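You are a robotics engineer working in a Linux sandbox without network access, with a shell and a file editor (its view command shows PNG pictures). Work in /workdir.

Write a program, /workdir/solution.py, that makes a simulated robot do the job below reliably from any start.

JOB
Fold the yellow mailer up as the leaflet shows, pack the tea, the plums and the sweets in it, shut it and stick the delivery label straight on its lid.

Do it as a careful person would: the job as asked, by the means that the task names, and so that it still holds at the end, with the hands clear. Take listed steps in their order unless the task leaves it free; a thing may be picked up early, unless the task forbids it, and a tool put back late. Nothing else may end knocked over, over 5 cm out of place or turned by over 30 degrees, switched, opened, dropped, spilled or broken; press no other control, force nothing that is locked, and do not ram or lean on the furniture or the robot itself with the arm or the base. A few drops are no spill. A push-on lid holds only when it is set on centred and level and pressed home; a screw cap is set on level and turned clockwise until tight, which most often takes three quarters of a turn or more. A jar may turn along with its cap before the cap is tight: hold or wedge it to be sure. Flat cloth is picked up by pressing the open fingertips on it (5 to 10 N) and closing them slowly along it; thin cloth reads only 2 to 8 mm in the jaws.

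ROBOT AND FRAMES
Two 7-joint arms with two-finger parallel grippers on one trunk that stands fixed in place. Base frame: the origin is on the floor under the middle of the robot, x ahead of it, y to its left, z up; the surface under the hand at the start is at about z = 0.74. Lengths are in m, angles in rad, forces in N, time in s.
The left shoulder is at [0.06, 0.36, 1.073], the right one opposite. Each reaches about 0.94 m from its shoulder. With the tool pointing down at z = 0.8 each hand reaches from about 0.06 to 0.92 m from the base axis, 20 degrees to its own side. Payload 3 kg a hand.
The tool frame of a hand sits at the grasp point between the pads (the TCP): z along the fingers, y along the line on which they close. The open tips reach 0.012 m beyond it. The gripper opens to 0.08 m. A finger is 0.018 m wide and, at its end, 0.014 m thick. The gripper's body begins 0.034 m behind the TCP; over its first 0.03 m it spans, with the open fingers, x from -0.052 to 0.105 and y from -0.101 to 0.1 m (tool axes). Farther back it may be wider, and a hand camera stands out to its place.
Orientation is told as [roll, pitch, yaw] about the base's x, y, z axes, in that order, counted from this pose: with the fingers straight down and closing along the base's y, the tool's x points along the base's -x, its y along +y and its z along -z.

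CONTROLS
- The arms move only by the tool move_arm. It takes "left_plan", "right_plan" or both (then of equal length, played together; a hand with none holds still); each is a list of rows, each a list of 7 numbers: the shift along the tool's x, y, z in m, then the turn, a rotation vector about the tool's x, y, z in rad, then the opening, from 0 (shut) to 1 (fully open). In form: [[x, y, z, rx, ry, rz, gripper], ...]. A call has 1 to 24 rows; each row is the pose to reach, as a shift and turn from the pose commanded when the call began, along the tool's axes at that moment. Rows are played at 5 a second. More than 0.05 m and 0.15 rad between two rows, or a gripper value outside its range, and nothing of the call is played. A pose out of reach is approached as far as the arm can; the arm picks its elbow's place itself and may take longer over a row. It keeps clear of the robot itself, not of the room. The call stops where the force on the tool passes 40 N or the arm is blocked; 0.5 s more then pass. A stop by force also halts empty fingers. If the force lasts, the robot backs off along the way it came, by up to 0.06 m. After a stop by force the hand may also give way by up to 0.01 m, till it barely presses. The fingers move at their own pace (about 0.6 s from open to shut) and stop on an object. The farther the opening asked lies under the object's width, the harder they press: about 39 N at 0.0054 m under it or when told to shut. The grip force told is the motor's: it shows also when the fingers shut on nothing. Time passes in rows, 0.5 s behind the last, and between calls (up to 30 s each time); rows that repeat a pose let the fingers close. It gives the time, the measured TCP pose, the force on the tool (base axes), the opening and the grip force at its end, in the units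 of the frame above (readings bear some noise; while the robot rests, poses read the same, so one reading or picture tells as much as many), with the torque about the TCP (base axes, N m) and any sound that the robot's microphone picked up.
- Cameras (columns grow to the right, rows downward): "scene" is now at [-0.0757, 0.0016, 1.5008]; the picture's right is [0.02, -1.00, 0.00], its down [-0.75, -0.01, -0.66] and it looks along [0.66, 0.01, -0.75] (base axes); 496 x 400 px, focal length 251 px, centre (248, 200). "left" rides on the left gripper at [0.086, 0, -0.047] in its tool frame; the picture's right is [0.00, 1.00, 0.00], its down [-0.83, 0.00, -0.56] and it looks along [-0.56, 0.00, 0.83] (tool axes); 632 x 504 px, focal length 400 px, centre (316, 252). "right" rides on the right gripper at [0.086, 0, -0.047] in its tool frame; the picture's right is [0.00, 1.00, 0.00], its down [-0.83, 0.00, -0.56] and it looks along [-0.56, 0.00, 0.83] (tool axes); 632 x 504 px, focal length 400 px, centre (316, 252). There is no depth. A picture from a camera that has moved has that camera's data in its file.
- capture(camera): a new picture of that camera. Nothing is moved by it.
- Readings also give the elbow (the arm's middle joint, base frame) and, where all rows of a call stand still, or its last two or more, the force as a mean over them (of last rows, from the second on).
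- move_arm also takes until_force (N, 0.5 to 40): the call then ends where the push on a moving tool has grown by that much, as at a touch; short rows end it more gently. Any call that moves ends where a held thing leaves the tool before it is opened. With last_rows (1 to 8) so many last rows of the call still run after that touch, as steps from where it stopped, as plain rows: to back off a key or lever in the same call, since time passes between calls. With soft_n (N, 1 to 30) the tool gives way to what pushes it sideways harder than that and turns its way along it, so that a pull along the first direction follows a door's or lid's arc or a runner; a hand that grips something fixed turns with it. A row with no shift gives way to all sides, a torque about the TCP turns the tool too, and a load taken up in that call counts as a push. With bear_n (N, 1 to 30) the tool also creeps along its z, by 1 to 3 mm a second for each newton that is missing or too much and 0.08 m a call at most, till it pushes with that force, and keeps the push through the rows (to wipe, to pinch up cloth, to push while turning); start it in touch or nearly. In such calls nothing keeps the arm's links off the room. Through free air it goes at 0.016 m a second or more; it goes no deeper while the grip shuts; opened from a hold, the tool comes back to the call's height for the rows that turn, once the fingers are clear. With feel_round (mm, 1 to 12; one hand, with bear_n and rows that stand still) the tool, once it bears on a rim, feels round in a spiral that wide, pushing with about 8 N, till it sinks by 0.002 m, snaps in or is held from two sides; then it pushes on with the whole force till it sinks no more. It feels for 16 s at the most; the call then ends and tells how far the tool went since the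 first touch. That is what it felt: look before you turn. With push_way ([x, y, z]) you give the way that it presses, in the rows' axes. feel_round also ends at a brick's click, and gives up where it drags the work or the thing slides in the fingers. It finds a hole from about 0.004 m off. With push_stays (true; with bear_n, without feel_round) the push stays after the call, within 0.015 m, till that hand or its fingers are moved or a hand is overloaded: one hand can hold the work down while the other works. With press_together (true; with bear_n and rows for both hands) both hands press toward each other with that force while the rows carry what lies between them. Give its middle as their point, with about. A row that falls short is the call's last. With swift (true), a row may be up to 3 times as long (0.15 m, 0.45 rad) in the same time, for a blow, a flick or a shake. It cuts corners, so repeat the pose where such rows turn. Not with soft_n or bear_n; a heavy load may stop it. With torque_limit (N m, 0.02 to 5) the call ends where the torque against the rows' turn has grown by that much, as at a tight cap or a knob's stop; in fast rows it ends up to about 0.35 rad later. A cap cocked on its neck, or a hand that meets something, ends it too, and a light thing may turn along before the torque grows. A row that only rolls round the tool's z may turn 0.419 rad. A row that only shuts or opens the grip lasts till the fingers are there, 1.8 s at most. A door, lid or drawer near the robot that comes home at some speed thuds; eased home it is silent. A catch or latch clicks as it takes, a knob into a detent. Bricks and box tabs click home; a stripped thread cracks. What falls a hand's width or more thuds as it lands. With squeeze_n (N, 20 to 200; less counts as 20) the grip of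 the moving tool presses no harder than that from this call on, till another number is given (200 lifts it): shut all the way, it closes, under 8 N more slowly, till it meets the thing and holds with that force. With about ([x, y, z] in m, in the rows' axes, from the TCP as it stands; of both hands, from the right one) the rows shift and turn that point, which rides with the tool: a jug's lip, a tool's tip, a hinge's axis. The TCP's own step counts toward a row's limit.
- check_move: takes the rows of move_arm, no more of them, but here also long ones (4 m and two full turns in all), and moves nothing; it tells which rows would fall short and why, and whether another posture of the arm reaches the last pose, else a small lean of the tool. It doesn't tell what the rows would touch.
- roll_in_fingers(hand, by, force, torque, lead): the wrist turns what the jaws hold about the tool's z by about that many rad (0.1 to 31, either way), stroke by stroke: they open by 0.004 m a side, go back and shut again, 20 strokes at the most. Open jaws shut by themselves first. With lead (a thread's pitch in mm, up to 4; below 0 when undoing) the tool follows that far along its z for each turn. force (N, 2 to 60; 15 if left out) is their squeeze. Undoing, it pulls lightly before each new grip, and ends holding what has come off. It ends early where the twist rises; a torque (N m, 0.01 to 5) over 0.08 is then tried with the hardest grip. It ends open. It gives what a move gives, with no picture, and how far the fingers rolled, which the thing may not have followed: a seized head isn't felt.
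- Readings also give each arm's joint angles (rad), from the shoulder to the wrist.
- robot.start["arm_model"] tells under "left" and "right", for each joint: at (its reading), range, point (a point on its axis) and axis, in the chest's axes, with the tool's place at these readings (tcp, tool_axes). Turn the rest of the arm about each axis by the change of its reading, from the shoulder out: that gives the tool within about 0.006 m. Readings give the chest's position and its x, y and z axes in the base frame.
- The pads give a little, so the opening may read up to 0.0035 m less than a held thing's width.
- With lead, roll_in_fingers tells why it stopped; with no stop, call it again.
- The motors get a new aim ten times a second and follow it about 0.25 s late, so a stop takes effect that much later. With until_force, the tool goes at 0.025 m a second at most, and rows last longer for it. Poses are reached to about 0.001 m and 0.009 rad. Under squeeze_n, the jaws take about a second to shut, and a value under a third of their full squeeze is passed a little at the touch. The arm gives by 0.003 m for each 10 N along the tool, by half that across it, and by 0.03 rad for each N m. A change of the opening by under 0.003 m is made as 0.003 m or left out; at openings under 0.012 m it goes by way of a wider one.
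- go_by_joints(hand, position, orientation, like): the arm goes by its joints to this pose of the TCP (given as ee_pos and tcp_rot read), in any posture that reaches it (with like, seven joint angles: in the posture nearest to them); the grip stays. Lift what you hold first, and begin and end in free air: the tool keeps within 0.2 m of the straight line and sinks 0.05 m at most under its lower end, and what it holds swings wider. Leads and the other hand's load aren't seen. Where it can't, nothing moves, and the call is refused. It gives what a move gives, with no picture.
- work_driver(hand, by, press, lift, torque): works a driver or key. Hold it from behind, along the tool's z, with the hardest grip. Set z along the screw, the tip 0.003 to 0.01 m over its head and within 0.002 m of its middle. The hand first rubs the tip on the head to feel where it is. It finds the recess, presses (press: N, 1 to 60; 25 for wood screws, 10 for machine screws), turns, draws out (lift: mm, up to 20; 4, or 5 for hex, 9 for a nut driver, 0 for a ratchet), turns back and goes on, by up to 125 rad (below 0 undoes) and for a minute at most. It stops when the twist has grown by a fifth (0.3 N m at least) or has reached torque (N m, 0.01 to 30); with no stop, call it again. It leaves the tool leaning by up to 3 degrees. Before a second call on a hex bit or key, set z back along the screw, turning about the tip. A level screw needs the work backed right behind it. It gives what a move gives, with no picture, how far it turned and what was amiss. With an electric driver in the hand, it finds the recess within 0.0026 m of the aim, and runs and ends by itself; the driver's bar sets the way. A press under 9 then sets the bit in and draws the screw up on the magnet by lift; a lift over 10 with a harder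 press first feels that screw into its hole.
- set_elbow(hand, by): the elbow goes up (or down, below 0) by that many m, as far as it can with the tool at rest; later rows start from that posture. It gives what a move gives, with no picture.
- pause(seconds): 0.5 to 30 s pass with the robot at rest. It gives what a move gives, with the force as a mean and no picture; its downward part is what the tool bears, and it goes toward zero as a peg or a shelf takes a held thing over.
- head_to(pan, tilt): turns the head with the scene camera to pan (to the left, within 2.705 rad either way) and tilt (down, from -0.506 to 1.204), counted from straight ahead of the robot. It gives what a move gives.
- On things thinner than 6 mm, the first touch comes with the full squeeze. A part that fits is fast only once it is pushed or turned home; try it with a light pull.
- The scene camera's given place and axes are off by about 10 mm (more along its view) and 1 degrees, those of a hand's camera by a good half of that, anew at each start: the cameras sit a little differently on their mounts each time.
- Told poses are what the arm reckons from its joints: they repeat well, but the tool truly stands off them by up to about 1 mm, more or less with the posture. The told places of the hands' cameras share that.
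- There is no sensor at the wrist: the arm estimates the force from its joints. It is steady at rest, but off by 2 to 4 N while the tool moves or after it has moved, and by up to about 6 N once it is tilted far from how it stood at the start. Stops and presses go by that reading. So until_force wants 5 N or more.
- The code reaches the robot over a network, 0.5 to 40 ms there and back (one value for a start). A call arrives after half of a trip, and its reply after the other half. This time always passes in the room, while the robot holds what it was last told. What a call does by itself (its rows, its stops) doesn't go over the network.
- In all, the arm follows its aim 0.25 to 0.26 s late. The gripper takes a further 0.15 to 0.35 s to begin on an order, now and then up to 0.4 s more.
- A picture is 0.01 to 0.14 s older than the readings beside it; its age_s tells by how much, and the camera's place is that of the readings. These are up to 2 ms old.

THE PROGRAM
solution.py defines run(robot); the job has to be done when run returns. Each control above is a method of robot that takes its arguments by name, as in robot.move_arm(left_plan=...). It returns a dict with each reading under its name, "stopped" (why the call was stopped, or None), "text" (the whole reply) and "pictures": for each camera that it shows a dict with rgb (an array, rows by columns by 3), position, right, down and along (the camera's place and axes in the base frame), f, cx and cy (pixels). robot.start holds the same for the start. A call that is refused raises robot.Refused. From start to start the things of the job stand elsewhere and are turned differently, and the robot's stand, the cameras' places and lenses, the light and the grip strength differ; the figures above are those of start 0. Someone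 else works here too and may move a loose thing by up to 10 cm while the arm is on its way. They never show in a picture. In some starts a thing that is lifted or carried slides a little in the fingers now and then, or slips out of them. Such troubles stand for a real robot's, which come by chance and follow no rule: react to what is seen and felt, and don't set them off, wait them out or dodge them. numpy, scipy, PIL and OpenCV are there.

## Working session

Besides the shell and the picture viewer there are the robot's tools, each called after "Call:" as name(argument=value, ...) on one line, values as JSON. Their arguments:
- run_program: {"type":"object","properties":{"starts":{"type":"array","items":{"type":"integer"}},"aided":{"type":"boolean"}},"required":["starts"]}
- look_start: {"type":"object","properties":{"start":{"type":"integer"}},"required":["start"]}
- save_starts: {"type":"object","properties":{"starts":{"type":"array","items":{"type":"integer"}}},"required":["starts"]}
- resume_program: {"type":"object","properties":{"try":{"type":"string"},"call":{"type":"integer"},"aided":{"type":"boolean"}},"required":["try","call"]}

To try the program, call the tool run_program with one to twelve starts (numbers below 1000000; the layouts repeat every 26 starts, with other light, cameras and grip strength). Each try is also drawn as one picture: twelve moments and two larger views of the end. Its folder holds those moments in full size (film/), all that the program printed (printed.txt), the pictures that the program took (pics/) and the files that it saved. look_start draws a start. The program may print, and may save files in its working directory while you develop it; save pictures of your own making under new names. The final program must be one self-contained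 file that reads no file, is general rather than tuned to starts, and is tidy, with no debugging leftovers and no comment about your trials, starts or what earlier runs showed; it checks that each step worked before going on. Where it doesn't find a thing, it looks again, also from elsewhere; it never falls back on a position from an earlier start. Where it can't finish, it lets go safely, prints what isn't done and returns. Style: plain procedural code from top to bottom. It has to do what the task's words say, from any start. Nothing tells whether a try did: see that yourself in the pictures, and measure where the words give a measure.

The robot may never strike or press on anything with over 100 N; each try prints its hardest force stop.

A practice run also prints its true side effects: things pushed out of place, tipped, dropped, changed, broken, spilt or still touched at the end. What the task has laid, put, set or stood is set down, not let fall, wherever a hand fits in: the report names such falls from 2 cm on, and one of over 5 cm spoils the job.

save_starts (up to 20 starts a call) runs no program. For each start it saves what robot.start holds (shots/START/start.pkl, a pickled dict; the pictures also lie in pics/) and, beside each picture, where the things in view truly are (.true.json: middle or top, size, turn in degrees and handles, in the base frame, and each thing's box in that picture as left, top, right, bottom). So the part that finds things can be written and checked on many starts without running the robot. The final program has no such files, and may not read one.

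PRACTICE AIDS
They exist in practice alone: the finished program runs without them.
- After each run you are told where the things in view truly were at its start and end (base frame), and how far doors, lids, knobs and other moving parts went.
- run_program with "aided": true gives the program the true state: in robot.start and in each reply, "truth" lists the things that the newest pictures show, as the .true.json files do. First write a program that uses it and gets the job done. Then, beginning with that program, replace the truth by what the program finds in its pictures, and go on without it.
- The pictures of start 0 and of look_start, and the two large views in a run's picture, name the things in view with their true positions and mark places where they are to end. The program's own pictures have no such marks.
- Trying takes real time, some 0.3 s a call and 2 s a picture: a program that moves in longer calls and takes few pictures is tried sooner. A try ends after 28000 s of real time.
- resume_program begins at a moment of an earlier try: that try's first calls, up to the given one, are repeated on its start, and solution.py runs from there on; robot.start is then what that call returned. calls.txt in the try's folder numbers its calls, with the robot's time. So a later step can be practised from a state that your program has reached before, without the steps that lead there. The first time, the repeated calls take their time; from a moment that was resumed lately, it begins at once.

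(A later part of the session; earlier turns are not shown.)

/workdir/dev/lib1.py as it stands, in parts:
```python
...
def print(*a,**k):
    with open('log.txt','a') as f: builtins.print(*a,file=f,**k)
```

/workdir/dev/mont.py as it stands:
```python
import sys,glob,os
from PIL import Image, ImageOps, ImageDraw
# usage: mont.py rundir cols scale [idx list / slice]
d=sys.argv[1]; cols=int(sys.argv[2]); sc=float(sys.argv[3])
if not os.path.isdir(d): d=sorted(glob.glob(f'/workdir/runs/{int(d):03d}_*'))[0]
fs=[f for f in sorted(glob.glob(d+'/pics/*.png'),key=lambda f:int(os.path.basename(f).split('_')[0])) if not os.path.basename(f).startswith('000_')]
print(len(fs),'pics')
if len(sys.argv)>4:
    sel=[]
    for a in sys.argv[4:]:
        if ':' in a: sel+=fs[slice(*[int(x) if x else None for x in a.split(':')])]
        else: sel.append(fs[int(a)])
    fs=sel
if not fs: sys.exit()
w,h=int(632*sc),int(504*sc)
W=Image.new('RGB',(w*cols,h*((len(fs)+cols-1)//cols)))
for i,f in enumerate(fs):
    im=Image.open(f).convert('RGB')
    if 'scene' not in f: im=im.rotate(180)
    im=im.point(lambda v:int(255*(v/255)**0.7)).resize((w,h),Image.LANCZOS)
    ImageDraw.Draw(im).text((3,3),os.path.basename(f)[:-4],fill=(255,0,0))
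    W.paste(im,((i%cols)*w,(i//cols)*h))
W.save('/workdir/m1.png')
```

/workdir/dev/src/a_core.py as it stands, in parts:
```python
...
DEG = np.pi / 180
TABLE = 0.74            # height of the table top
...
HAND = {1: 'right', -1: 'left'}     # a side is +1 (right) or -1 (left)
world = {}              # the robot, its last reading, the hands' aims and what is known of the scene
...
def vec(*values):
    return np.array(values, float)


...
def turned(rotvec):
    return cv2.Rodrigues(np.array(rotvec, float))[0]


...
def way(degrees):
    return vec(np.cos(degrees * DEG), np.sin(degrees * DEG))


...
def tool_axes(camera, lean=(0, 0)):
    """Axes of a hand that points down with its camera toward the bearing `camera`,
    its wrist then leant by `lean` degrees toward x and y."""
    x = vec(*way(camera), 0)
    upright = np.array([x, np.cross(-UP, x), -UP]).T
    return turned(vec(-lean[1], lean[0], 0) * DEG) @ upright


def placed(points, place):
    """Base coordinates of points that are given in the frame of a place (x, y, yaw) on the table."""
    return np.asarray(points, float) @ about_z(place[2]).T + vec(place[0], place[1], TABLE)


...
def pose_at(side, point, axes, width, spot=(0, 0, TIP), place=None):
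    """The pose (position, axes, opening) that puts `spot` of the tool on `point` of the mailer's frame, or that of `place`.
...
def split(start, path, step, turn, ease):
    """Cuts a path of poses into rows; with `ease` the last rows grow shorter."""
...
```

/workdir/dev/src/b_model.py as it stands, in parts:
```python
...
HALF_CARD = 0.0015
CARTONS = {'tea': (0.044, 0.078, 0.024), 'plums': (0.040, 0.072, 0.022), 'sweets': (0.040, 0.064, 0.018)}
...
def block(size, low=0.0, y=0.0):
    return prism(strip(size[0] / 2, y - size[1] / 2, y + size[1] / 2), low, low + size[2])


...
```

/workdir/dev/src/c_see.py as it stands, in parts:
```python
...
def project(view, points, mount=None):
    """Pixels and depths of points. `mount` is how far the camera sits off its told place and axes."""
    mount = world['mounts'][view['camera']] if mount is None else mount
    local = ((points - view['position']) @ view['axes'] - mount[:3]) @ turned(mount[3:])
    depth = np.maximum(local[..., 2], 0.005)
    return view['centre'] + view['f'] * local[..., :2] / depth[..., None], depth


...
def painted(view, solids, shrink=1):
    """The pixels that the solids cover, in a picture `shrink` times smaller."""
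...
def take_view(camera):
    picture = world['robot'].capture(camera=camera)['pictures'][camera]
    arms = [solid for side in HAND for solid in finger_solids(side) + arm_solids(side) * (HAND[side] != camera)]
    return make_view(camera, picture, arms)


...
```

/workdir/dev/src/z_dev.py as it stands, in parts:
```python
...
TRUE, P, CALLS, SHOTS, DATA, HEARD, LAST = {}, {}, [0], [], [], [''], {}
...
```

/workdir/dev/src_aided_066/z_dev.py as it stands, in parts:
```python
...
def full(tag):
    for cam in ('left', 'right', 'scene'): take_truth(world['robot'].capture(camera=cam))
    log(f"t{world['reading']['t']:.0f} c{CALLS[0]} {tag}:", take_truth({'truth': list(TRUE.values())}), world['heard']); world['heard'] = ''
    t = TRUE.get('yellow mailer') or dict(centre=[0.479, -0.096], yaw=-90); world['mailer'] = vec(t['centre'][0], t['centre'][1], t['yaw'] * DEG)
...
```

View /workdir/m1.png

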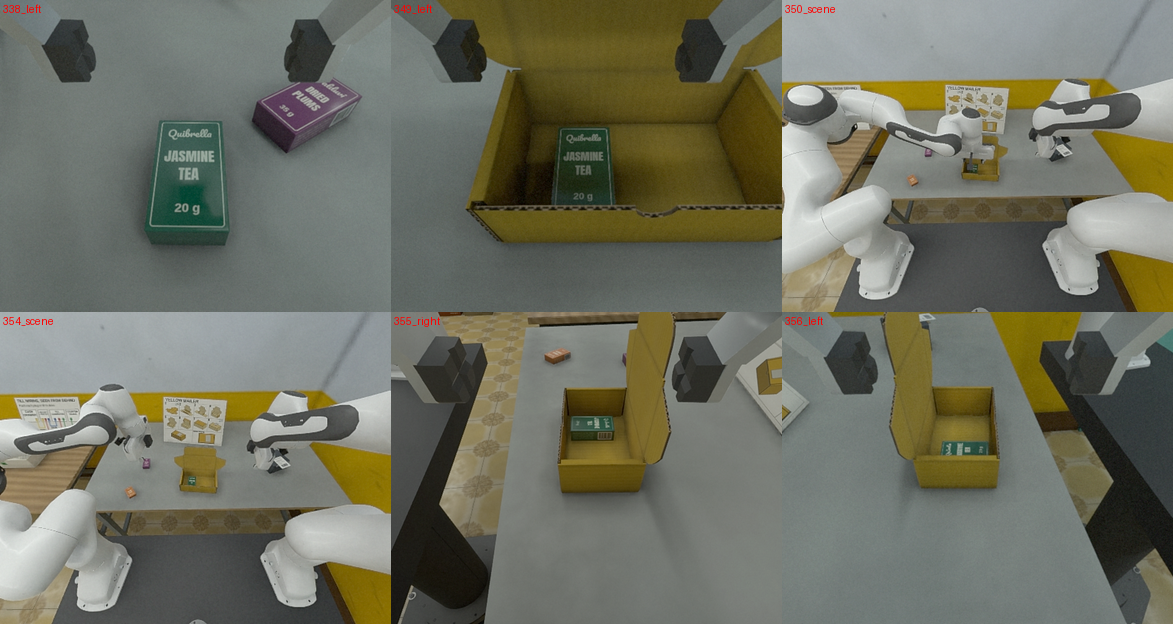

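```bash
cd /workdir && cat > dev/data.py <<'EOF'
# offline access to recorded runs: exec this file; load(dir) -> DATA; views_of(dir, rec)
import glob,pickle,json,time,sys,os,numpy as np
from PIL import Image
for f in sorted(glob.glob('/workdir/dev/src/*.py')): exec(compile(open(f).read(),f,'exec'))
log=lambda *a: None
_C={}
def load(d):
    if d not in _C:
        D,S=pickle.load(open(d+'/data.pkl','rb'))
        fs=[f for f in sorted(glob.glob(d+'/pics/*.png'),key=lambda f:int(os.path.basename(f).split('_')[0])) if not os.path.basename(f).startswith('000_')]
        _C[d]=D,S,fs
    return _C[d]
def picture_of(f):
    j=json.load(open(f[:-4]+'.json')); j['rgb']=np.array(Image.open(f).convert('RGB')); return j
def set_world(rec):
    world.clear(); world.update(copy.deepcopy(rec['world']))
def view_of(d,i,cam=None,reading_=None):
    D,S,fs=load(d)
    cam=cam or S[i]['camera']; assert cam in fs[i],(cam,fs[i])
    world['reading']=reading_ or S[i]['reading']
    pic=picture_of(fs[i])
    class R:
        def capture(s,camera): return {'pictures':{camera:pic}}
    world['robot']=R()
    v=take_view(cam); v['rgb']=pic['rgb']; v['file']=fs[i]; return v
def views_of(d,rec):
    set_world(rec); return [view_of(d,i) for i in rec['shots']]
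def true_values(rec):
    T=rec['true']; t=T['yellow mailer']
    true={k:T[k]['now'] for k in rec['world']['folds'] if k in T and 'now' in T[k]}
    true['rock']=t['tilt'] if t['tilt']>3 else 0
    back=0.058*(1-np.cos(true['rock']*DEG))*way(t['yaw']+90)
    true.update(x=t['centre'][0]-back[0],y=t['centre'][1]-back[1],yaw=t['yaw']); return true
def runs(*pre): return [d for p in pre for d in sorted(glob.glob(f'/workdir/runs/{p}*')) if os.path.exists(d+'/data.pkl')]
def sheet(ims,cols,name='/workdir/m1.png',w=None):
    w=w or max(i.shape[1] for i in ims); ims=[cv2.resize(i,(w,int(w*i.shape[0]/i.shape[1])),interpolation=cv2.INTER_AREA) for i in ims]; h=max(i.shape[0] for i in ims)
    W=np.zeros((h*((len(ims)+cols-1)//cols),w*cols,3),np.uint8)
    for k,i in enumerate(ims): W[(k//cols)*h:(k//cols)*h+i.shape[0],(k%cols)*w:(k%cols+1)*w]=i if i.ndim==3 else i[...,None]
    Image.fromarray(W).save(name)
def bright(rgb): return (255*(rgb/255.)**0.7).astype(np.uint8)
EOF
cat runs/069_start7/pics/349_left.json; echo; cat > /tmp/t1.py <<'EOF'
exec(open('/workdir/dev/data.py').read())
for d in runs('069'):
    D,S,fs=load(d); set_world(D[0])
    out={}
    for i,s in enumerate(S):
        v=None
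        for t in s['truth'] or []:
            if t['name'] in CARTONS:
                if v is None: v=view_of(d,i)
                m=painted(v,[placed(block(np.array(CARTONS[t['name']])*[0.9,0.9,0.001],t['centre'][2]-TABLE+CARTONS[t['name']][2]/2),vec(*t['centre'][:2],t['yaw']*DEG))])&~v['hidden']
                if m.sum()>30:
                    sat=v['saturation'][m]; k=sat>=np.median(sat)
                    inside=np.linalg.norm(np.array(t['centre'][:2])-[x for x in s['truth'] if x['name']=='yellow mailer'][0]['centre'][:2])<0.08 if any(x['name']=='yellow mailer' for x in s['truth']) else False
                    out.setdefault((t['name'],s['camera']=='scene',bool(inside)),[]).append((np.median(v['hue'][m][k]),np.percentile(sat,30),np.percentile(sat,75),np.median(v['value'][m])))
    print(d[-8:])
    for k in sorted(out): a=np.array(out[k]); print('  ',k,len(a),np.round(np.percentile(a,[15,50,85],axis=0).T,2).tolist())
EOF
python3 /tmp/t1.py
```

```text
{"position": [0.3413, 0.0302, 0.9197], "right": [0.1082, 0.9942, -0.0018], "down": [0.8214, -0.0884, 0.5635], "along": [0.56, -0.0625, -0.8261], "f": 400.5, "cx": 316.0, "cy": 252.0, "age_s": 0.047}
9_start0
   ('plums', False, False) 18 [[308.03, 310.74, 311.97], [0.17, 0.19, 0.26], [0.23, 0.27, 0.43], [0.74, 0.9, 0.97]]
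   ('plums', True, False) 14 [[310.04, 311.1, 311.95], [0.26, 0.27, 0.28], [0.34, 0.35, 0.36], [0.8, 0.81, 0.82]]
   ('sweets', False, False) 10 [[20.77, 22.1, 22.85], [0.44, 0.48, 0.61], [0.56, 0.69, 0.72], [1.48, 1.56, 1.65]]
   ('sweets', True, False) 12 [[23.7, 23.85, 24.11], [0.49, 0.5, 0.52], [0.61, 0.61, 0.62], [1.47, 1.5, 1.51]]
   ('tea', False, False) 14 [[151.54, 163.27, 163.85], [0.19, 0.22, 0.25], [0.28, 0.29, 0.52], [0.85, 0.92, 1.01]]
   ('tea', True, False) 10 [[161.06, 161.64, 161.94], [0.32, 0.32, 0.37], [0.45, 0.45, 0.46], [0.74, 0.78, 0.79]]
_start12
   ('plums', False, False) 20 [[310.66, 312.36, 314.85], [0.19, 0.25, 0.3], [0.3, 0.34, 0.43], [0.7, 0.81, 0.95]]
   ('plums', False, True) 9 [[41.73, 324.52, 328.27], [0.33, 0.35, 0.41], [0.51, 0.53, 0.77], [0.57, 0.63, 0.86]]
   ('plums', True, False) 20 [[311.29, 313.08, 314.75], [0.26, 0.27, 0.29], [0.34, 0.34, 0.35], [0.81, 0.88, 0.91]]
   ('plums', True, True) 6 [[255.66, 327.68, 328.73], [0.36, 0.37, 0.47], [0.43, 0.44, 0.53], [0.63, 0.71, 0.89]]
   ('sweets', False, False) 25 [[20.35, 22.66, 31.41], [0.37, 0.47, 0.67], [0.48, 0.69, 0.74], [1.07, 1.5, 1.57]]
   ('sweets', False, True) 8 [[23.05, 24.29, 28.32], [0.52, 0.54, 0.67], [0.69, 0.74, 0.79], [1.2, 1.24, 1.29]]
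   ('sweets', True, False) 16 [[24.21, 24.5, 24.61], [0.46, 0.47, 0.48], [0.59, 0.59, 0.6], [1.44, 1.53, 1.58]]
   ('sweets', True, True) 6 [[27.44, 27.53, 31.63], [0.66, 0.67, 0.69], [0.74, 0.74, 0.75], [1.17, 1.26, 1.35]]
   ('tea', False, False) 20 [[159.98, 164.97, 166.1], [0.15, 0.16, 0.2], [0.2, 0.22, 0.32], [0.79, 0.89, 1.0]]
   ('tea', False, True) 14 [[41.78, 140.66, 148.62], [0.21, 0.29, 0.47], [0.42, 0.49, 0.75], [0.51, 0.57, 0.83]]
   ('tea', True, False) 22 [[161.9, 163.07, 164.11], [0.29, 0.3, 0.31], [0.4, 0.41, 0.44], [0.73, 0.75, 0.81]]
   ('tea', True, True) 9 [[90.58, 141.21, 144.0], [0.33, 0.33, 0.4], [0.44, 0.45, 0.46], [0.45, 0.52, 0.53]]
_start17
   ('plums', False, False) 22 [[307.59, 310.33, 313.9], [0.18, 0.24, 0.31], [0.23, 0.31, 0.47], [0.82, 0.83, 0.97]]
   ('plums', True, False) 16 [[240.85, 243.93, 311.81], [0.03, 0.04, 0.2], [0.04, 0.05, 0.35], [0.98, 1.45, 1.66]]
   ('sweets', False, False) 21 [[22.07, 23.52, 24.03], [0.45, 0.58, 0.63], [0.62, 0.73, 0.74], [1.36, 1.43, 1.47]]
   ('sweets', True, False) 10 [[24.38, 24.46, 32.36], [0.45, 0.46, 0.48], [0.61, 0.61, 0.65], [1.33, 1.46, 1.5]]
   ('tea', False, False) 22 [[156.17, 161.11, 163.77], [0.21, 0.23, 0.25], [0.29, 0.37, 0.4], [0.68, 0.74, 0.8]]
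   ('tea', True, False) 17 [[160.94, 161.16, 161.43], [0.26, 0.27, 0.27], [0.4, 0.41, 0.43], [0.74, 0.77, 0.81]]
_start25
   ('plums', False, False) 10 [[308.91, 309.5, 310.58], [0.18, 0.19, 0.22], [0.25, 0.26, 0.28], [0.92, 0.97, 1.02]]
   ('plums', True, False) 10 [[284.64, 312.31, 314.39], [0.02, 0.25, 0.28], [0.02, 0.32, 0.33], [0.84, 0.88, 1.44]]
   ('sweets', False, False) 16 [[18.22, 19.89, 23.56], [0.36, 0.41, 0.68], [0.46, 0.55, 0.75], [1.25, 1.4, 1.54]]
   ('sweets', True, False) 15 [[21.28, 21.59, 22.02], [0.44, 0.44, 0.45], [0.55, 0.56, 0.58], [1.27, 1.31, 1.43]]
   ('tea', False, False) 18 [[41.33, 161.42, 162.44], [0.23, 0.36, 0.51], [0.34, 0.5, 0.68], [0.62, 0.75, 1.12]]
   ('tea', True, False) 7 [[160.83, 161.28, 162.21], [0.26, 0.28, 0.33], [0.39, 0.42, 0.45], [0.72, 0.74, 0.76]]
9_start5
   ('plums', False, False) 14 [[309.2, 311.67, 313.22], [0.17, 0.19, 0.25], [0.22, 0.26, 0.42], [0.77, 0.99, 1.04]]
   ('plums', True, False) 14 [[312.24, 312.74, 313.49], [0.21, 0.22, 0.22], [0.3, 0.31, 0.32], [0.84, 0.87, 0.89]]
   ('sweets', False, False) 15 [[20.61, 22.08, 39.68], [0.38, 0.42, 0.5], [0.52, 0.61, 0.71], [1.44, 1.49, 1.64]]
   ('sweets', True, False) 2 [[23.23, 23.26, 23.28], [0.39, 0.39, 0.39], [0.55, 0.55, 0.56], [1.45, 1.45, 1.45]]
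   ('tea', False, False) 11 [[162.19, 163.1, 163.43], [0.16, 0.17, 0.2], [0.24, 0.24, 0.3], [0.89, 1.02, 1.04]]
   ('tea', True, False) 14 [[159.87, 160.38, 160.93], [0.25, 0.26, 0.26], [0.36, 0.37, 0.37], [0.85, 0.86, 0.88]]
9_start7
   ('plums', False, False) 16 [[309.85, 310.91, 313.34], [0.18, 0.22, 0.31], [0.27, 0.3, 0.44], [0.88, 0.98, 1.04]]
   ('plums', True, False) 10 [[314.33, 315.03, 316.22], [0.24, 0.26, 0.26], [0.32, 0.32, 0.32], [0.88, 0.91, 0.91]]
   ('sweets', False, False) 16 [[18.28, 19.13, 21.51], [0.32, 0.33, 0.46], [0.43, 0.45, 0.66], [1.41, 1.53, 1.62]]
   ('sweets', True, False) 18 [[22.34, 22.61, 22.86], [0.44, 0.45, 0.46], [0.56, 0.57, 0.57], [1.35, 1.38, 1.4]]
   ('tea', False, False) 9 [[159.91, 160.26, 162.01], [0.23, 0.25, 0.28], [0.32, 0.51, 0.52], [0.67, 0.74, 0.83]]
   ('tea', True, False) 10 [[158.8, 160.04, 160.58], [0.26, 0.27, 0.28], [0.35, 0.35, 0.37], [0.8, 0.86, 0.87]]
```

```bash
cd /workdir && cat > /tmp/t2.py <<'EOF'
exec(open('/workdir/dev/data.py').read())
d='/workdir/runs/069_start17'
D,S,fs=load(d); last=None
for i,s in enumerate(S):
    for t in s['truth'] or []:
        if 'label' in t['name']:
            k=(t['name'],np.round(t['centre'],3).tolist(),round(t['yaw']),t['tilt'])
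            if k!=last and t['name']=='delivery label': print(i,fs[i][-13:],k); last=k
print([ (t['name'],t['centre'],t.get('size')) for t in S[0]['truth'] if 'label' in t['name']])
EOF
python3 /tmp/t2.py; python3 dev/mont.py runs/069_start17 3 0.62 0 1 9 10 11 12; head -12 runs/069_start17/log.txt | cut -c1-200
```

```text
0 003_scene.png ('delivery label', [0.423, -0.104, 0.815], -121, 0)
14 079_scene.png ('delivery label', [0.384, -0.061, 0.742], -127, 176)
17 105_scene.png ('delivery label', [0.388, -0.066, 0.75], -123, 166)
20 113_scene.png ('delivery label', [0.386, -0.066, 0.744], -122, 175)
22 126_scene.png ('delivery label', [0.388, -0.066, 0.743], -124, 175)
24 136_scene.png ('delivery label', [0.398, -0.022, 0.74], -147, 180)
[('delivery label', [0.423, -0.104, 0.815], [0.06, 0.08, 0.0]), ('label feeder', [0.459, -0.126, 0.777], [0.12, 0.118, 0.075])]
56 pics
survey [[298, 292], [297, 290], [316, 278], [253, 221], [253, 229], [295, 264], [289, 275], [321, 293], [320, 306]] [array([-4.5, 11.4, -3.9, -0.5, -5.6, -3.2]), array([ 4.3, -0.2,  6.4,  0.3, -1.8, 1
label [ 0.4293 -0.1097 -2.1123] (0.06389039009809494, 0.06853640824556351) [[54, 34]] 1.5960143
t21 edge 0.2387 mailer [0.399  0.154  4.5103] leaflet [ 0.9337 -0.09    0.9337  0.385 ] bare 1878
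    tea at [-360.   72.   12.] tilt 0 err [-5.4 -4. ] -6.3
    plums at [-345.  -83.   11.] tilt 0 err [-4.  -6.1] -8.3
    sweets at [-277.  186.    9.] tilt 0 err [-7.1 -7.4] -3.3
   label err [ 6.3 -5.7] -0.0
t21 c19 DONE finding the things
plan 7.06 1 [ 0.3377  0.18   -1.5708] [ 0.465   0.3    -1.9897]
t21 c19 DONE choosing where to work
    tea at [-360.   72.   12.] tilt 0 err [-1.8 -2.5] -3.0
t28 c24 gripped tea: M[-0,1,-0]t0 | l[1,2,2]w42.7 
```

View /workdir/m1.png

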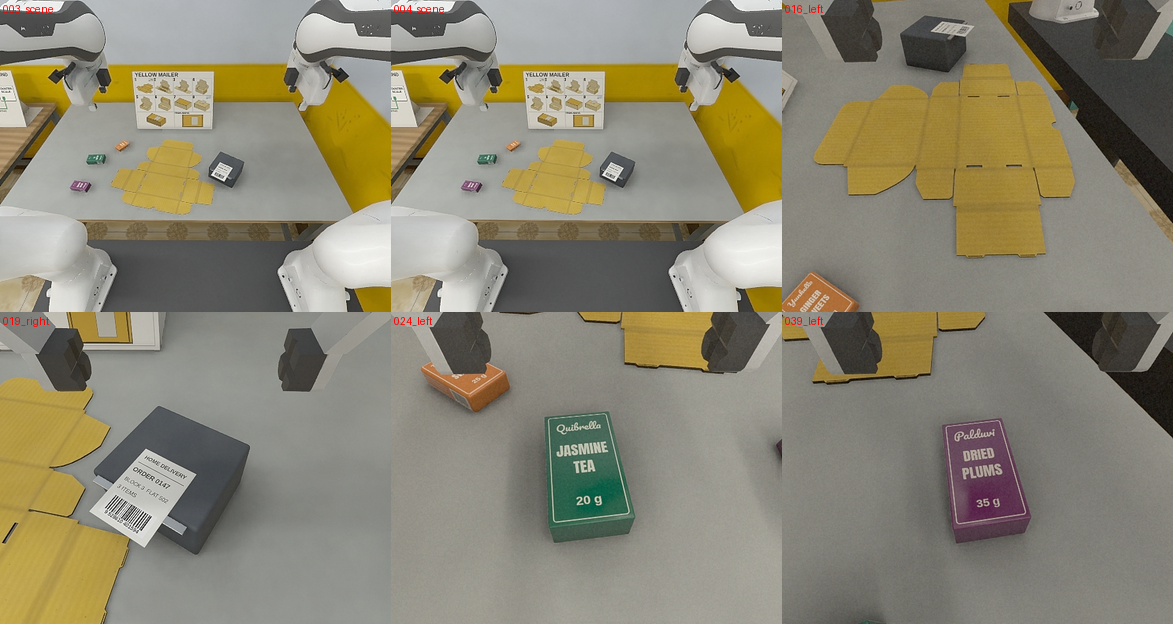

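```bash
cd /workdir && cat > /tmp/t3.py <<'EOF'
exec(open('/workdir/dev/data.py').read())
sys.path.insert(0,'/workdir/dev'); from arm import fk,AM
print(AM['right']['range'])
ims=[]
for d,calls in (('/workdir/runs/069_start0',(210,307)),('/workdir/runs/069_start25',(128,172))):
    D,S,fs=load(d)
    for i,s in enumerate(S):
        if s['call'] in calls:
            ims.append(bright(picture_of(fs[i])['rgb']))
            for h in('left','right'):
                r=s['reading']; P=fk(h,r[h+'_joint angles'])[0]
                print(d[-7:],s['call'],h,np.round(r[h+'_joint angles'],2),'tcp',np.round(r[h+'_ee_pos'],2),'elbow',np.round(r[h+'_elbow'],2),'wrist',np.round(P[5],2))
sheet(ims,2,w=600)
# postures when parked
for d in runs('069'):
    D,S,fs=load(d); print(d[-7:])
    for rec in D[::5]:
        if rec['kind']=='look':
            r=S[rec['shots'][0]]['reading']
            print('  ',rec['call'],*[f"{h[0]}{rec['world']['doing'][s][:4]} {np.round(r[h+'_joint angles'],1)} e{np.round(r[h+'_elbow'],2)}" for s,h in HAND.items()])
    if '25' in d[-2:]: break
EOF
python3 /tmp/t3.py
```

```text
[[-2.86234, 2.86234], [-1.72788, 1.72788], [-2.86234, 2.86234], [0.10472, 3.03687], [-2.86234, 2.86234], [-0.57596, 3.12414], [-3.64774, 2.07694]]
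_start0 210 left [ 1.32  0.4  -0.67  2.58  2.2   0.3  -3.05] tcp [0.42 0.18 0.79] elbow [0.16 0.2  1.34] wrist [0.34 0.15 1.  ]
_start0 210 right [ 1.15  0.52 -0.4   2.06 -0.06  0.84  0.81] tcp [ 0.48 -0.02  0.83] elbow [ 0.18 -0.17  1.31] wrist [ 0.42 -0.01  1.04]
start25 128 left [ 1.9  -1.41 -1.95  2.35 -1.44  1.01 -1.  ] tcp [0.49 0.23 0.76] elbow [0.23 0.64 1.09] wrist [0.47 0.36 0.94]
start25 128 right [-0.13 -0.53  1.18  2.97  1.06  0.64 -1.21] tcp [ 0.27 -0.15  0.87] elbow [-0.06 -0.27  1.36] wrist [ 0.19 -0.16  1.08]
_start0
   33 rpark [ 0.2  0.2  0.2  2.   0.1  1.  -1.7] e[ 0.2  -0.32  1.36] lpark [ 1.5 -1.5 -1.2  2.6 -1.2  1.5 -0.1] e[0.12 0.68 1.13]
   81 rpark [ 0.2 -0.3  0.3  2.6  0.3  0.8 -1.3] e[ 0.02 -0.34  1.4 ] lpark [ 1.3 -1.3 -1.2  2.7 -1.   1.4 -0.7] e[0.06 0.67 1.17]
   137 rpark [ 0.3 -0.2  0.3  2.5  0.3  0.8 -1.2] e[ 0.06 -0.34  1.4 ] lhold [ 1.7 -1.4 -2.   2.4 -1.6  1.  -0.7] e[0.16 0.67 1.08]
   195 rpark [ 0.3 -0.2  0.3  2.5  0.3  0.8 -1.2] e[ 0.06 -0.34  1.4 ] lpark [ 1.3 -1.4 -1.2  2.6 -1.1  1.5 -0.8] e[0.07 0.68 1.15]
start12
   84 rpark [-0.2  0.   0.3  2.2  0.2  1.  -2.1] e[ 0.14 -0.36  1.39] lpark [ 1.8 -0.8 -1.1  2.6 -0.9  1.   0.1] e[0.18 0.55 1.31]
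   136 rpark [-0.4 -0.6  0.6  2.7  0.5  1.  -1.8] e[-0.02 -0.28  1.38] lpark [ 1.5 -0.9 -1.1  2.7 -0.8  1.  -0.6] e[0.11 0.59 1.3 ]
   192 rhold [ 0.4  0.5  0.1  2.4  1.2  0.2 -2.2] e[ 0.25 -0.26  1.32] lpark [ 1.5 -1.5 -1.2  2.6 -1.1  1.6 -0.5] e[0.12 0.68 1.13]
   250 rpark [ 0.4 -0.4 -0.   2.7  0.2  0.8 -1.3] e[ 0.02 -0.38  1.4 ] lpark [ 1.5 -1.5 -1.2  2.6 -1.1  1.6 -0.5] e[0.12 0.68 1.13]
   468 rhold [ 0.3  0.6 -0.1  2.4  1.8  1.5  0.2] e[ 0.3  -0.29  1.28] lpark [ 1.5 -1.5 -1.2  2.6 -1.1  1.6 -0.5] e[0.12 0.68 1.13]
start17
   102 rpark [ 0.3 -0.2  0.3  2.5  0.3  0.8 -1.1] e[ 0.07 -0.33  1.4 ] lpres [ 2.2 -0.7 -2.1  2.7 -0.9  0.8  1. ] e[0.26 0.52 1.28]
   157 rhold [ 0.6  0.7  0.3  2.1 -1.   0.1  0.6] e[ 0.27 -0.2   1.26] lpark [ 1.3 -1.4 -1.3  2.2 -1.1  1.7 -1.6] e[0.07 0.68 1.15]
   279 rmovi [ 0.6  0.9  0.5  1.7 -0.9  0.5  0.5] e[ 0.28 -0.16  1.22] lpark [ 1.3 -1.4 -1.3  2.2 -1.1  1.7 -1.6] e[0.07 0.68 1.15]
start25
   99 rmovi [-1.1 -0.7  2.4  2.4  1.6  0.1 -1.3] e[-0.01 -0.12  1.28] lpark [ 1.7 -1.4 -1.3  2.3 -1.1  1.6 -1. ] e[0.18 0.65 1.15]
   160 rpark [ 0.3 -0.7  0.4  2.9  0.5  0.8 -0.9] e[-0.08 -0.36  1.37] lpark [ 1.7 -1.4 -1.3  2.3 -1.1  1.6 -1. ] e[0.18 0.65 1.15]
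```

View /workdir/m1.png

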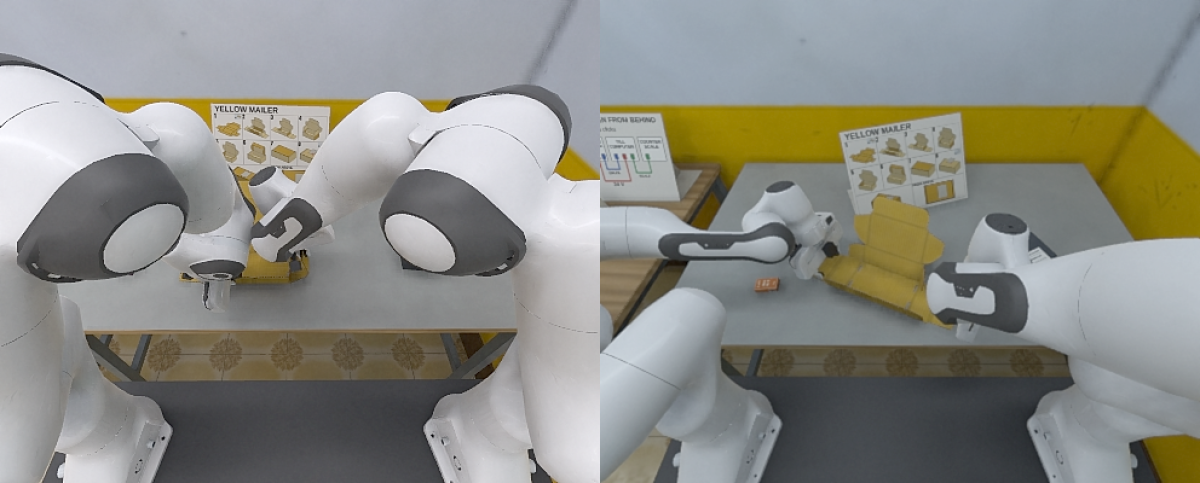

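```bash
cd /workdir && cat > /tmp/t4.py <<'EOF'
exec(open('/workdir/dev/data.py').read())
sys.path.insert(0,'/workdir/dev'); from ik import *
def family(side,pose):
    h=HAND[side]; out=[]
    for sw in (-0.2,-0.12,-0.05,0,0.05,0.1,0.15,0.2,0.25,0.3):
        for q0 in ([0.5,-0.3,0,2.4,0,0.8,-1.3*side],[0.5,0,0,2.4,2.0,0.4,-2.5],[1.3,-1,-1.2,2.6,-1.5,0.8,0]):
            q,mg,err,P=ik(side,pose,np.array(q0,float),sw)
            k=(round(P[3][1],2),round(q[4],0))
            if err<2e-3 and k not in [o[0] for o in out]: out.append((k,q,mg,P))
    for k,q,mg,P in sorted(out,key=lambda o:o[0]): print('   e',np.round(P[3],2),'w',np.round(P[5],2),np.round(q,1),'margin %.2f J%d'%(mg.min(),mg.argmin()+1))
for W in [(0.494,0.121,-90)]:
  world['mailer']=vec(W[0],W[1],W[2]*DEG)
  for angle,lean,back in ((72,15,0.0),(72,15,0.08),(88,15,0)):
    axes = turned(vec(90 - angle, 0, 0) * DEG) @ tool_axes(0, (lean, 0))
    grip = vec(0.06, -0.058, HALF_CARD) + 0.036 * vec(0, -way(angle)[0], way(angle)[1])
    print(W,angle,lean,back); family(-1,pose_at(-1,grip-axes[:,2]*back,axes,0))
EOF
python3 /tmp/t4.py; python3 - <<'EOF'
import json
L=json.load(open('/workdir/dev/layouts.json'))
for k,l in L.items(): print(k,'edge',round(l['edge'],2),'m',[round(x,2) for x in l['m']],'lab',[round(x,2) for x in l['label']],'leaf',l['leaf'] and [round(x,2) for x in l['leaf']])
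EOF
```

```text
(0.494, 0.121, -90) 72 15 0.0
   e [0.11 0.15 1.32] w [0.33 0.16 0.99] [ 1.6  0.5 -1.   2.6  2.1  0.5 -2.9] margin 0.42 J4
   e [0.13 0.17 1.33] w [0.33 0.15 0.99] [ 1.5  0.5 -0.9  2.6  2.1  0.4 -2.9] margin 0.43 J4
   e [0.18 0.22 1.34] w [0.35 0.15 1.  ] [ 1.1  0.4 -0.5  2.6  2.3  0.2 -3.2] margin 0.49 J4
   e [0.24 0.24 1.32] w [0.32 0.31 0.94] [ 0.8  0.5 -0.5  2.8 -0.7 -0.6 -0.6] margin 0.00 J6
   e [0.21 0.26 1.34] w [0.38 0.16 1.01] [ 0.6  0.3 -0.   2.5  2.5  0.1 -3.5] margin 0.13 J7
   e [0.24 0.27 1.33] w [0.31 0.3  0.94] [ 0.6  0.4 -0.3  2.8 -0.6 -0.5 -0.7] margin 0.04 J6
   e [0.22 0.28 1.34] w [0.39 0.16 1.01] [ 0.4  0.3  0.1  2.5  2.6  0.1 -3.6] margin 0.00 J7
   e [0.25 0.3  1.33] w [0.29 0.29 0.94] [ 0.3  0.4 -0.   2.8 -0.3 -0.5 -1. ] margin 0.08 J6
   e [0.26 0.33 1.33] w [0.28 0.26 0.94] [ 0.   0.4  0.3  2.8 -0.  -0.5 -1.3] margin 0.10 J6
   e [0.27 0.36 1.32] w [0.28 0.24 0.95] [-0.2  0.5  0.7  2.8  0.3 -0.5 -1.6] margin 0.09 J6
   e [0.26 0.37 1.33] w [0.44 0.26 1.  ] [ 2.9 -0.4 -2.6  2.4 -2.7  0.   1.3] margin 0.00 J1
   e [0.26 0.38 1.33] w [0.44 0.26 1.  ] [ 2.8 -0.4 -2.6  2.4 -2.7  0.   1.3] margin 0.02 J1
   e [0.27 0.39 1.33] w [0.44 0.27 0.99] [ 2.8 -0.5 -2.6  2.5 -2.6  0.1  1.1] margin 0.09 J1
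   e [0.28 0.39 1.31] w [0.28 0.21 0.96] [-0.4  0.6  0.9  2.8  0.6 -0.5 -1.9] margin 0.04 J6
   e [0.29 0.41 1.3 ] w [0.28 0.2  0.96] [-0.5  0.7  1.   2.8  0.7 -0.6 -2. ] margin 0.00 J6
   e [0.27 0.42 1.32] w [0.43 0.29 0.98] [ 2.6 -0.5 -2.4  2.5 -2.4  0.1  0.8] margin 0.28 J1
   e [0.27 0.48 1.3 ] w [0.41 0.31 0.97] [ 2.3 -0.6 -2.2  2.6 -2.2  0.3  0.5] margin 0.47 J4
   e [0.26 0.54 1.26] w [0.39 0.32 0.96] [ 2.1 -0.8 -2.1  2.6 -2.1  0.4  0.3] margin 0.43 J4
   e [0.24 0.59 1.21] w [0.38 0.32 0.96] [ 2.  -1.  -2.   2.6 -2.1  0.6  0.1] margin 0.39 J4
   e [0.21 0.64 1.13] w [0.36 0.32 0.95] [ 1.8 -1.3 -2.   2.7 -2.1  0.9 -0.1] margin 0.35 J4
(0.494, 0.121, -90) 72 15 0.08
   e [0.01 0.17 1.34] w [0.28 0.19 1.05] [ 2.3  0.6 -1.6  2.8  1.8  0.6 -2.5] margin 0.21 J4
   e [0.16 0.24 1.36] w [0.34 0.34 1.03] [ 1.4  0.4 -1.3  2.8 -1.3 -0.6 -0.1] margin 0.00 J6
   e [0.08 0.26 1.38] w [0.29 0.18 1.06] [ 2.2  0.2 -1.6  2.8  1.8  0.2 -2.7] margin 0.25 J4
   e [0.12 0.3  1.39] w [0.31 0.18 1.06] [ 2.   0.  -1.3  2.7  1.9  0.1 -2.9] margin 0.29 J4
   e [0.16 0.31 1.38] w [0.32 0.34 1.02] [ 1.2  0.1 -1.1  2.9 -1.2 -0.4 -0.3] margin 0.16 J4
   e [0.13 0.31 1.39] w [0.31 0.18 1.07] [ 0.6  0.   0.1  2.7  1.9  0.  -2.9] margin 0.30 J4
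   e [0.14 0.32 1.39] w [0.32 0.17 1.07] [-0.6  0.   1.2  2.7  2.  -0.  -3. ] margin 0.32 J4
   e [0.15 0.33 1.38] w [0.33 0.17 1.07] [-0.7  0.1  1.3  2.7  2.1 -0.1 -3.2] margin 0.36 J4
   e [0.16 0.35 1.38] w [0.29 0.33 1.02] [ 0.1  0.  -0.   2.9 -0.8 -0.3 -0.6] margin 0.09 J4
   e [0.17 0.35 1.38] w [0.36 0.18 1.08] [-0.7  0.2  1.2  2.6  2.4 -0.1 -3.5] margin 0.11 J7
   e [0.17 0.35 1.38] w [0.37 0.18 1.08] [-0.6  0.2  1.2  2.6  2.5 -0.1 -3.6] margin 0.00 J7
   e [0.15 0.36 1.39] w [0.28 0.31 1.02] [-0.9  0.1  1.1  3.  -0.6 -0.3 -0.9] margin 0.05 J4
   e [0.15 0.37 1.39] w [0.26 0.3  1.02] [-1.2  0.1  1.5  3.  -0.2 -0.3 -1.1] margin 0.02 J4
   e [0.19 0.38 1.37] w [0.42 0.28 1.07] [ 2.5 -0.2 -2.3  2.6 -2.7 -0.1  1.3] margin 0.17 J5
   e [0.19 0.39 1.37] w [0.41 0.3  1.06] [ 2.4 -0.2 -2.2  2.6 -2.5 -0.1  1. ] margin 0.35 J5
   e [0.19 0.39 1.37] w [0.41 0.31 1.06] [ 2.4 -0.2 -2.2  2.6 -2.4 -0.1  1. ] margin 0.42 J5
   e [0.18 0.4  1.37] w [0.39 0.32 1.05] [ 2.2 -0.2 -2.1  2.7 -2.2 -0.1  0.7] margin 0.38 J4
   e [0.18 0.42 1.37] w [0.38 0.33 1.04] [ 2.1 -0.2 -2.   2.7 -2.1 -0.   0.5] margin 0.35 J4
   e [0.18 0.45 1.36] w [0.36 0.34 1.04] [ 1.9 -0.3 -1.9  2.7 -1.9  0.1  0.3] margin 0.29 J4
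   e [0.17 0.5  1.34] w [0.35 0.34 1.03] [ 1.8 -0.5 -1.8  2.8 -1.8  0.2  0.1] margin 0.26 J4
   e [0.17 0.55 1.31] w [0.34 0.34 1.03] [ 1.7 -0.7 -1.7  2.8 -1.8  0.4  0. ] margin 0.23 J4
   e [0.16 0.6  1.26] w [0.34 0.34 1.03] [ 1.7 -0.9 -1.7  2.8 -1.8  0.6 -0.1] margin 0.21 J4
   e [0.15 0.65 1.18] w [0.33 0.34 1.02] [ 1.6 -1.2 -1.7  2.8 -1.9  0.8 -0.2] margin 0.19 J4
(0.494, 0.121, -90) 88 15 0
   e [0.13 0.16 1.32] w [0.36 0.18 1.  ] [ 1.5  0.5 -1.   2.6  1.5  0.6 -2.4] margin 0.47 J4
   e [0.15 0.19 1.33] w [0.36 0.18 1.  ] [ 1.4  0.4 -0.8  2.6  1.5  0.5 -2.3] margin 0.46 J4
   e [0.18 0.23 1.35] w [0.36 0.18 1.  ] [ 1.   0.3 -0.5  2.6  1.4  0.4 -2.3] margin 0.45 J4
   e [0.21 0.27 1.35] w [0.36 0.19 1.  ] [ 0.5  0.3 -0.   2.6  1.2  0.2 -2.2] margin 0.43 J4
   e [0.22 0.3  1.35] w [0.35 0.19 1.  ] [ 0.2  0.3  0.3  2.6  1.   0.1 -2.1] margin 0.41 J4
   e [0.23 0.32 1.35] w [0.35 0.2  1.  ] [ 0.   0.3  0.5  2.7  0.9  0.1 -2. ] margin 0.39 J4
   e [0.23 0.33 1.35] w [0.35 0.21 0.99] [-0.1  0.3  0.5  2.7  0.8  0.1 -1.9] margin 0.37 J4
   e [0.23 0.34 1.35] w [0.34 0.21 0.99] [-0.1  0.3  0.6  2.7  0.7  0.1 -1.9] margin 0.36 J4
   e [0.24 0.35 1.35] w [0.34 0.22 0.99] [-0.2  0.4  0.6  2.7  0.6  0.  -1.8] margin 0.34 J4
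   e [0.24 0.37 1.34] w [0.34 0.24 0.98] [-0.3  0.4  0.7  2.7  0.2  0.  -1.5] margin 0.32 J4
   e [0.25 0.39 1.34] w [0.35 0.27 0.98] [ 2.7 -0.4 -2.5  2.7 -0.2  0.  -1.2] margin 0.14 J1
   e [0.25 0.41 1.33] w [0.36 0.29 0.97] [ 2.6 -0.4 -2.4  2.7 -0.6  0.  -0.8] margin 0.25 J1
   e [0.26 0.42 1.33] w [0.37 0.3  0.97] [ 2.6 -0.5 -2.4  2.7 -0.7  0.1 -0.8] margin 0.27 J1
   e [0.26 0.43 1.32] w [0.37 0.31 0.97] [-0.6  0.5  0.7  2.7 -0.9  0.1 -0.6] margin 0.38 J4
   e [0.26 0.44 1.32] w [0.38 0.31 0.97] [-0.6  0.5  0.8  2.6 -0.9  0.1 -0.6] margin 0.39 J4
   e [0.26 0.46 1.31] w [0.38 0.31 0.97] [-0.7  0.6  0.8  2.6 -1.1  0.2 -0.5] margin 0.41 J4
   e [0.26 0.48 1.3 ] w [0.39 0.31 0.97] [ 2.3 -0.6 -2.3  2.6 -1.2  0.2 -0.4] margin 0.43 J4
   e [0.26 0.54 1.26] w [0.4  0.32 0.97] [ 2.1 -0.8 -2.1  2.6 -1.4  0.4 -0.3] margin 0.46 J4
   e [0.25 0.59 1.21] w [0.4  0.32 0.97] [ 2.  -1.  -2.   2.6 -1.5  0.6 -0.3] margin 0.47 J4
   e [0.24 0.62 1.15] w [0.4  0.32 0.97] [ 1.9 -1.2 -1.9  2.6 -1.6  0.8 -0.3] margin 0.47 J4
0 edge 0.28 m [0.6, 0.08, -40.0] lab [0.48, -0.38, -95.0] leaf [0.9, 0.14, -93.42]
1 edge 0.33 m [0.48, -0.0, -68.0] lab [0.66, -0.42, -76.0] leaf [0.93, -0.1, -88.55]
2 edge 0.33 m [0.53, -0.04, -104.0] lab [0.68, -0.31, -88.0] leaf [0.94, 0.05, -78.86]
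3 edge 0.23 m [0.38, 0.12, -122.0] lab [0.41, -0.3, -99.0] leaf [0.84, 0.01, -109.0]
4 edge 0.28 m [0.38, 0.14, -100.0] lab [0.48, -0.21, -125.0] leaf [0.87, 0.21, -97.94]
5 edge 0.39 m [0.53, 0.04, -116.0] lab [0.74, -0.33, -77.0] leaf [0.97, 0.09, -103.83]
6 edge 0.28 m [0.48, 0.1, -109.0] lab [0.64, -0.24, -89.0] leaf [0.92, 0.06, -75.0]
7 edge 0.28 m [0.48, -0.07, -92.0] lab [0.54, -0.5, -68.0] leaf [0.88, 0.02, -97.28]
8 edge 0.28 m [0.39, -0.05, -86.0] lab [0.51, -0.4, -69.0] leaf [0.83, -0.01, -90.0]
9 edge 0.28 m [0.38, 0.01, -92.0] lab [0.58, -0.37, -106.0] leaf [0.83, 0.02, -70.78]
10 edge 0.28 m [0.54, 0.04, 131.0] lab [0.49, -0.32, -120.0] leaf [0.92, 0.16, -87.84]
11 edge 0.28 m [0.48, 0.04, -5.0] lab [0.47, -0.25, -98.0] leaf [0.88, -0.03, -87.0]
12 edge 0.33 m [0.61, -0.05, 80.0] lab [0.65, -0.34, -112.0] leaf [0.89, -0.05, -106.6]
13 edge 0.28 m [0.51, 0.08, -41.0] lab [0.46, -0.32, -72.0] leaf [0.86, 0.28, -92.45]
14 edge 0.33 m [0.59, -0.0, -12.0] lab [0.6, -0.35, -59.0] leaf [0.93, 0.11, -84.31]
15 edge 0.33 m [0.61, -0.11, -44.0] lab [0.46, -0.5, -68.0] leaf [0.92, -0.03, -94.42]
16 edge 0.28 m [0.4, 0.14, -110.0] lab [0.54, -0.21, -123.0] leaf [0.77, 0.24, -82.5]
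17 edge 0.23 m [0.4, 0.15, -102.0] lab [0.42, -0.1, -121.0] leaf [0.85, 0.23, -90.0]
18 edge 0.23 m [0.45, -0.09, -7.0] lab [0.57, -0.34, -116.0] leaf [0.83, 0.1, -92.92]
19 edge 0.28 m [0.47, -0.03, -21.0] lab [0.54, -0.36, -75.0] leaf [0.93, -0.04, -87.0]
20 edge 0.39 m [0.56, -0.14, 90.0] lab [0.53, -0.47, -75.0] leaf None
21 edge 0.28 m [0.57, 0.15, 157.0] lab [0.43, -0.32, -125.0] leaf [0.88, 0.05, -94.18]
22 edge 0.23 m [0.46, 0.1, -97.0] lab [0.54, -0.23, -77.0] leaf [0.84, 0.04, -87.51]
23 edge 0.33 m [0.54, 0.12, -74.0] lab [0.69, -0.16, -58.0] leaf None
24 edge 0.39 m [0.56, -0.16, 109.0] lab [0.73, -0.41, -111.0] leaf [0.95, -0.06, -83.17]
25 edge 0.23 m [0.4, -0.03, -87.0] lab [0.46, -0.39, -63.0] leaf [0.83, -0.01, -71.0]
```

```bash
cd /workdir && cat > /tmp/t5.py <<'EOF'
exec(open('/workdir/dev/data.py').read())
ims=[]
for d in runs('069'):
    D,S,fs=load(d); set_world(D[0]); v=view_of(d,1)
    t=[x for x in S[1]['truth'] if 'leaf' in x['name'] or 'card' in x['name'] or 'instr' in x['name']]
    print(d[-7:],[(x['name'],x['centre'],x['size'],x['yaw']) for x in t][:1], np.round(world['leaflet'][::12,0],2), np.round(world['leaflet'][[0,-1],1],2))
    im=cv2.resize(bright(v['rgb']),None,fx=2,fy=2)
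    for p in project(v,np.c_[world['leaflet'],np.full(len(world['leaflet']),TABLE)])[0]: cv2.circle(im,tuple((p*2).astype(int).tolist()),2,(255,0,0),-1)
    ims.append(im[130:530,200:800])
sheet(ims,3,w=450)
EOF
python3 /tmp/t5.py; head -5 runs/069_start0/calls.txt | cut -c1-200
```

```text
_start0 [] [0.94 0.86 0.86 0.87 0.87 0.87 0.87 0.87] [-0.11  0.35]
start12 [] [0.84 0.86 0.88 0.9  0.91 0.93] [-0.17  0.17]
start17 [] [0.93 0.78 0.78 0.78 0.79 0.79 0.79 0.79] [-0.09  0.39]
start25 [] [0.9  0.81 0.79 0.77 0.75 0.73 0.71 0.72] [-0.25  0.22]
_start5 [] [1.06 0.87 0.88 1.07 0.91 0.93 0.94 0.96] [-0.16  0.29]
_start7 [] [0.97 0.78 0.79 0.8  0.81 0.82 0.83 0.84] [-0.22  0.25]
1 1.1 s head_to
2 4.4 s move_arm
3 4.4 s capture
4 4.5 s capture
5 4.5 s capture
```

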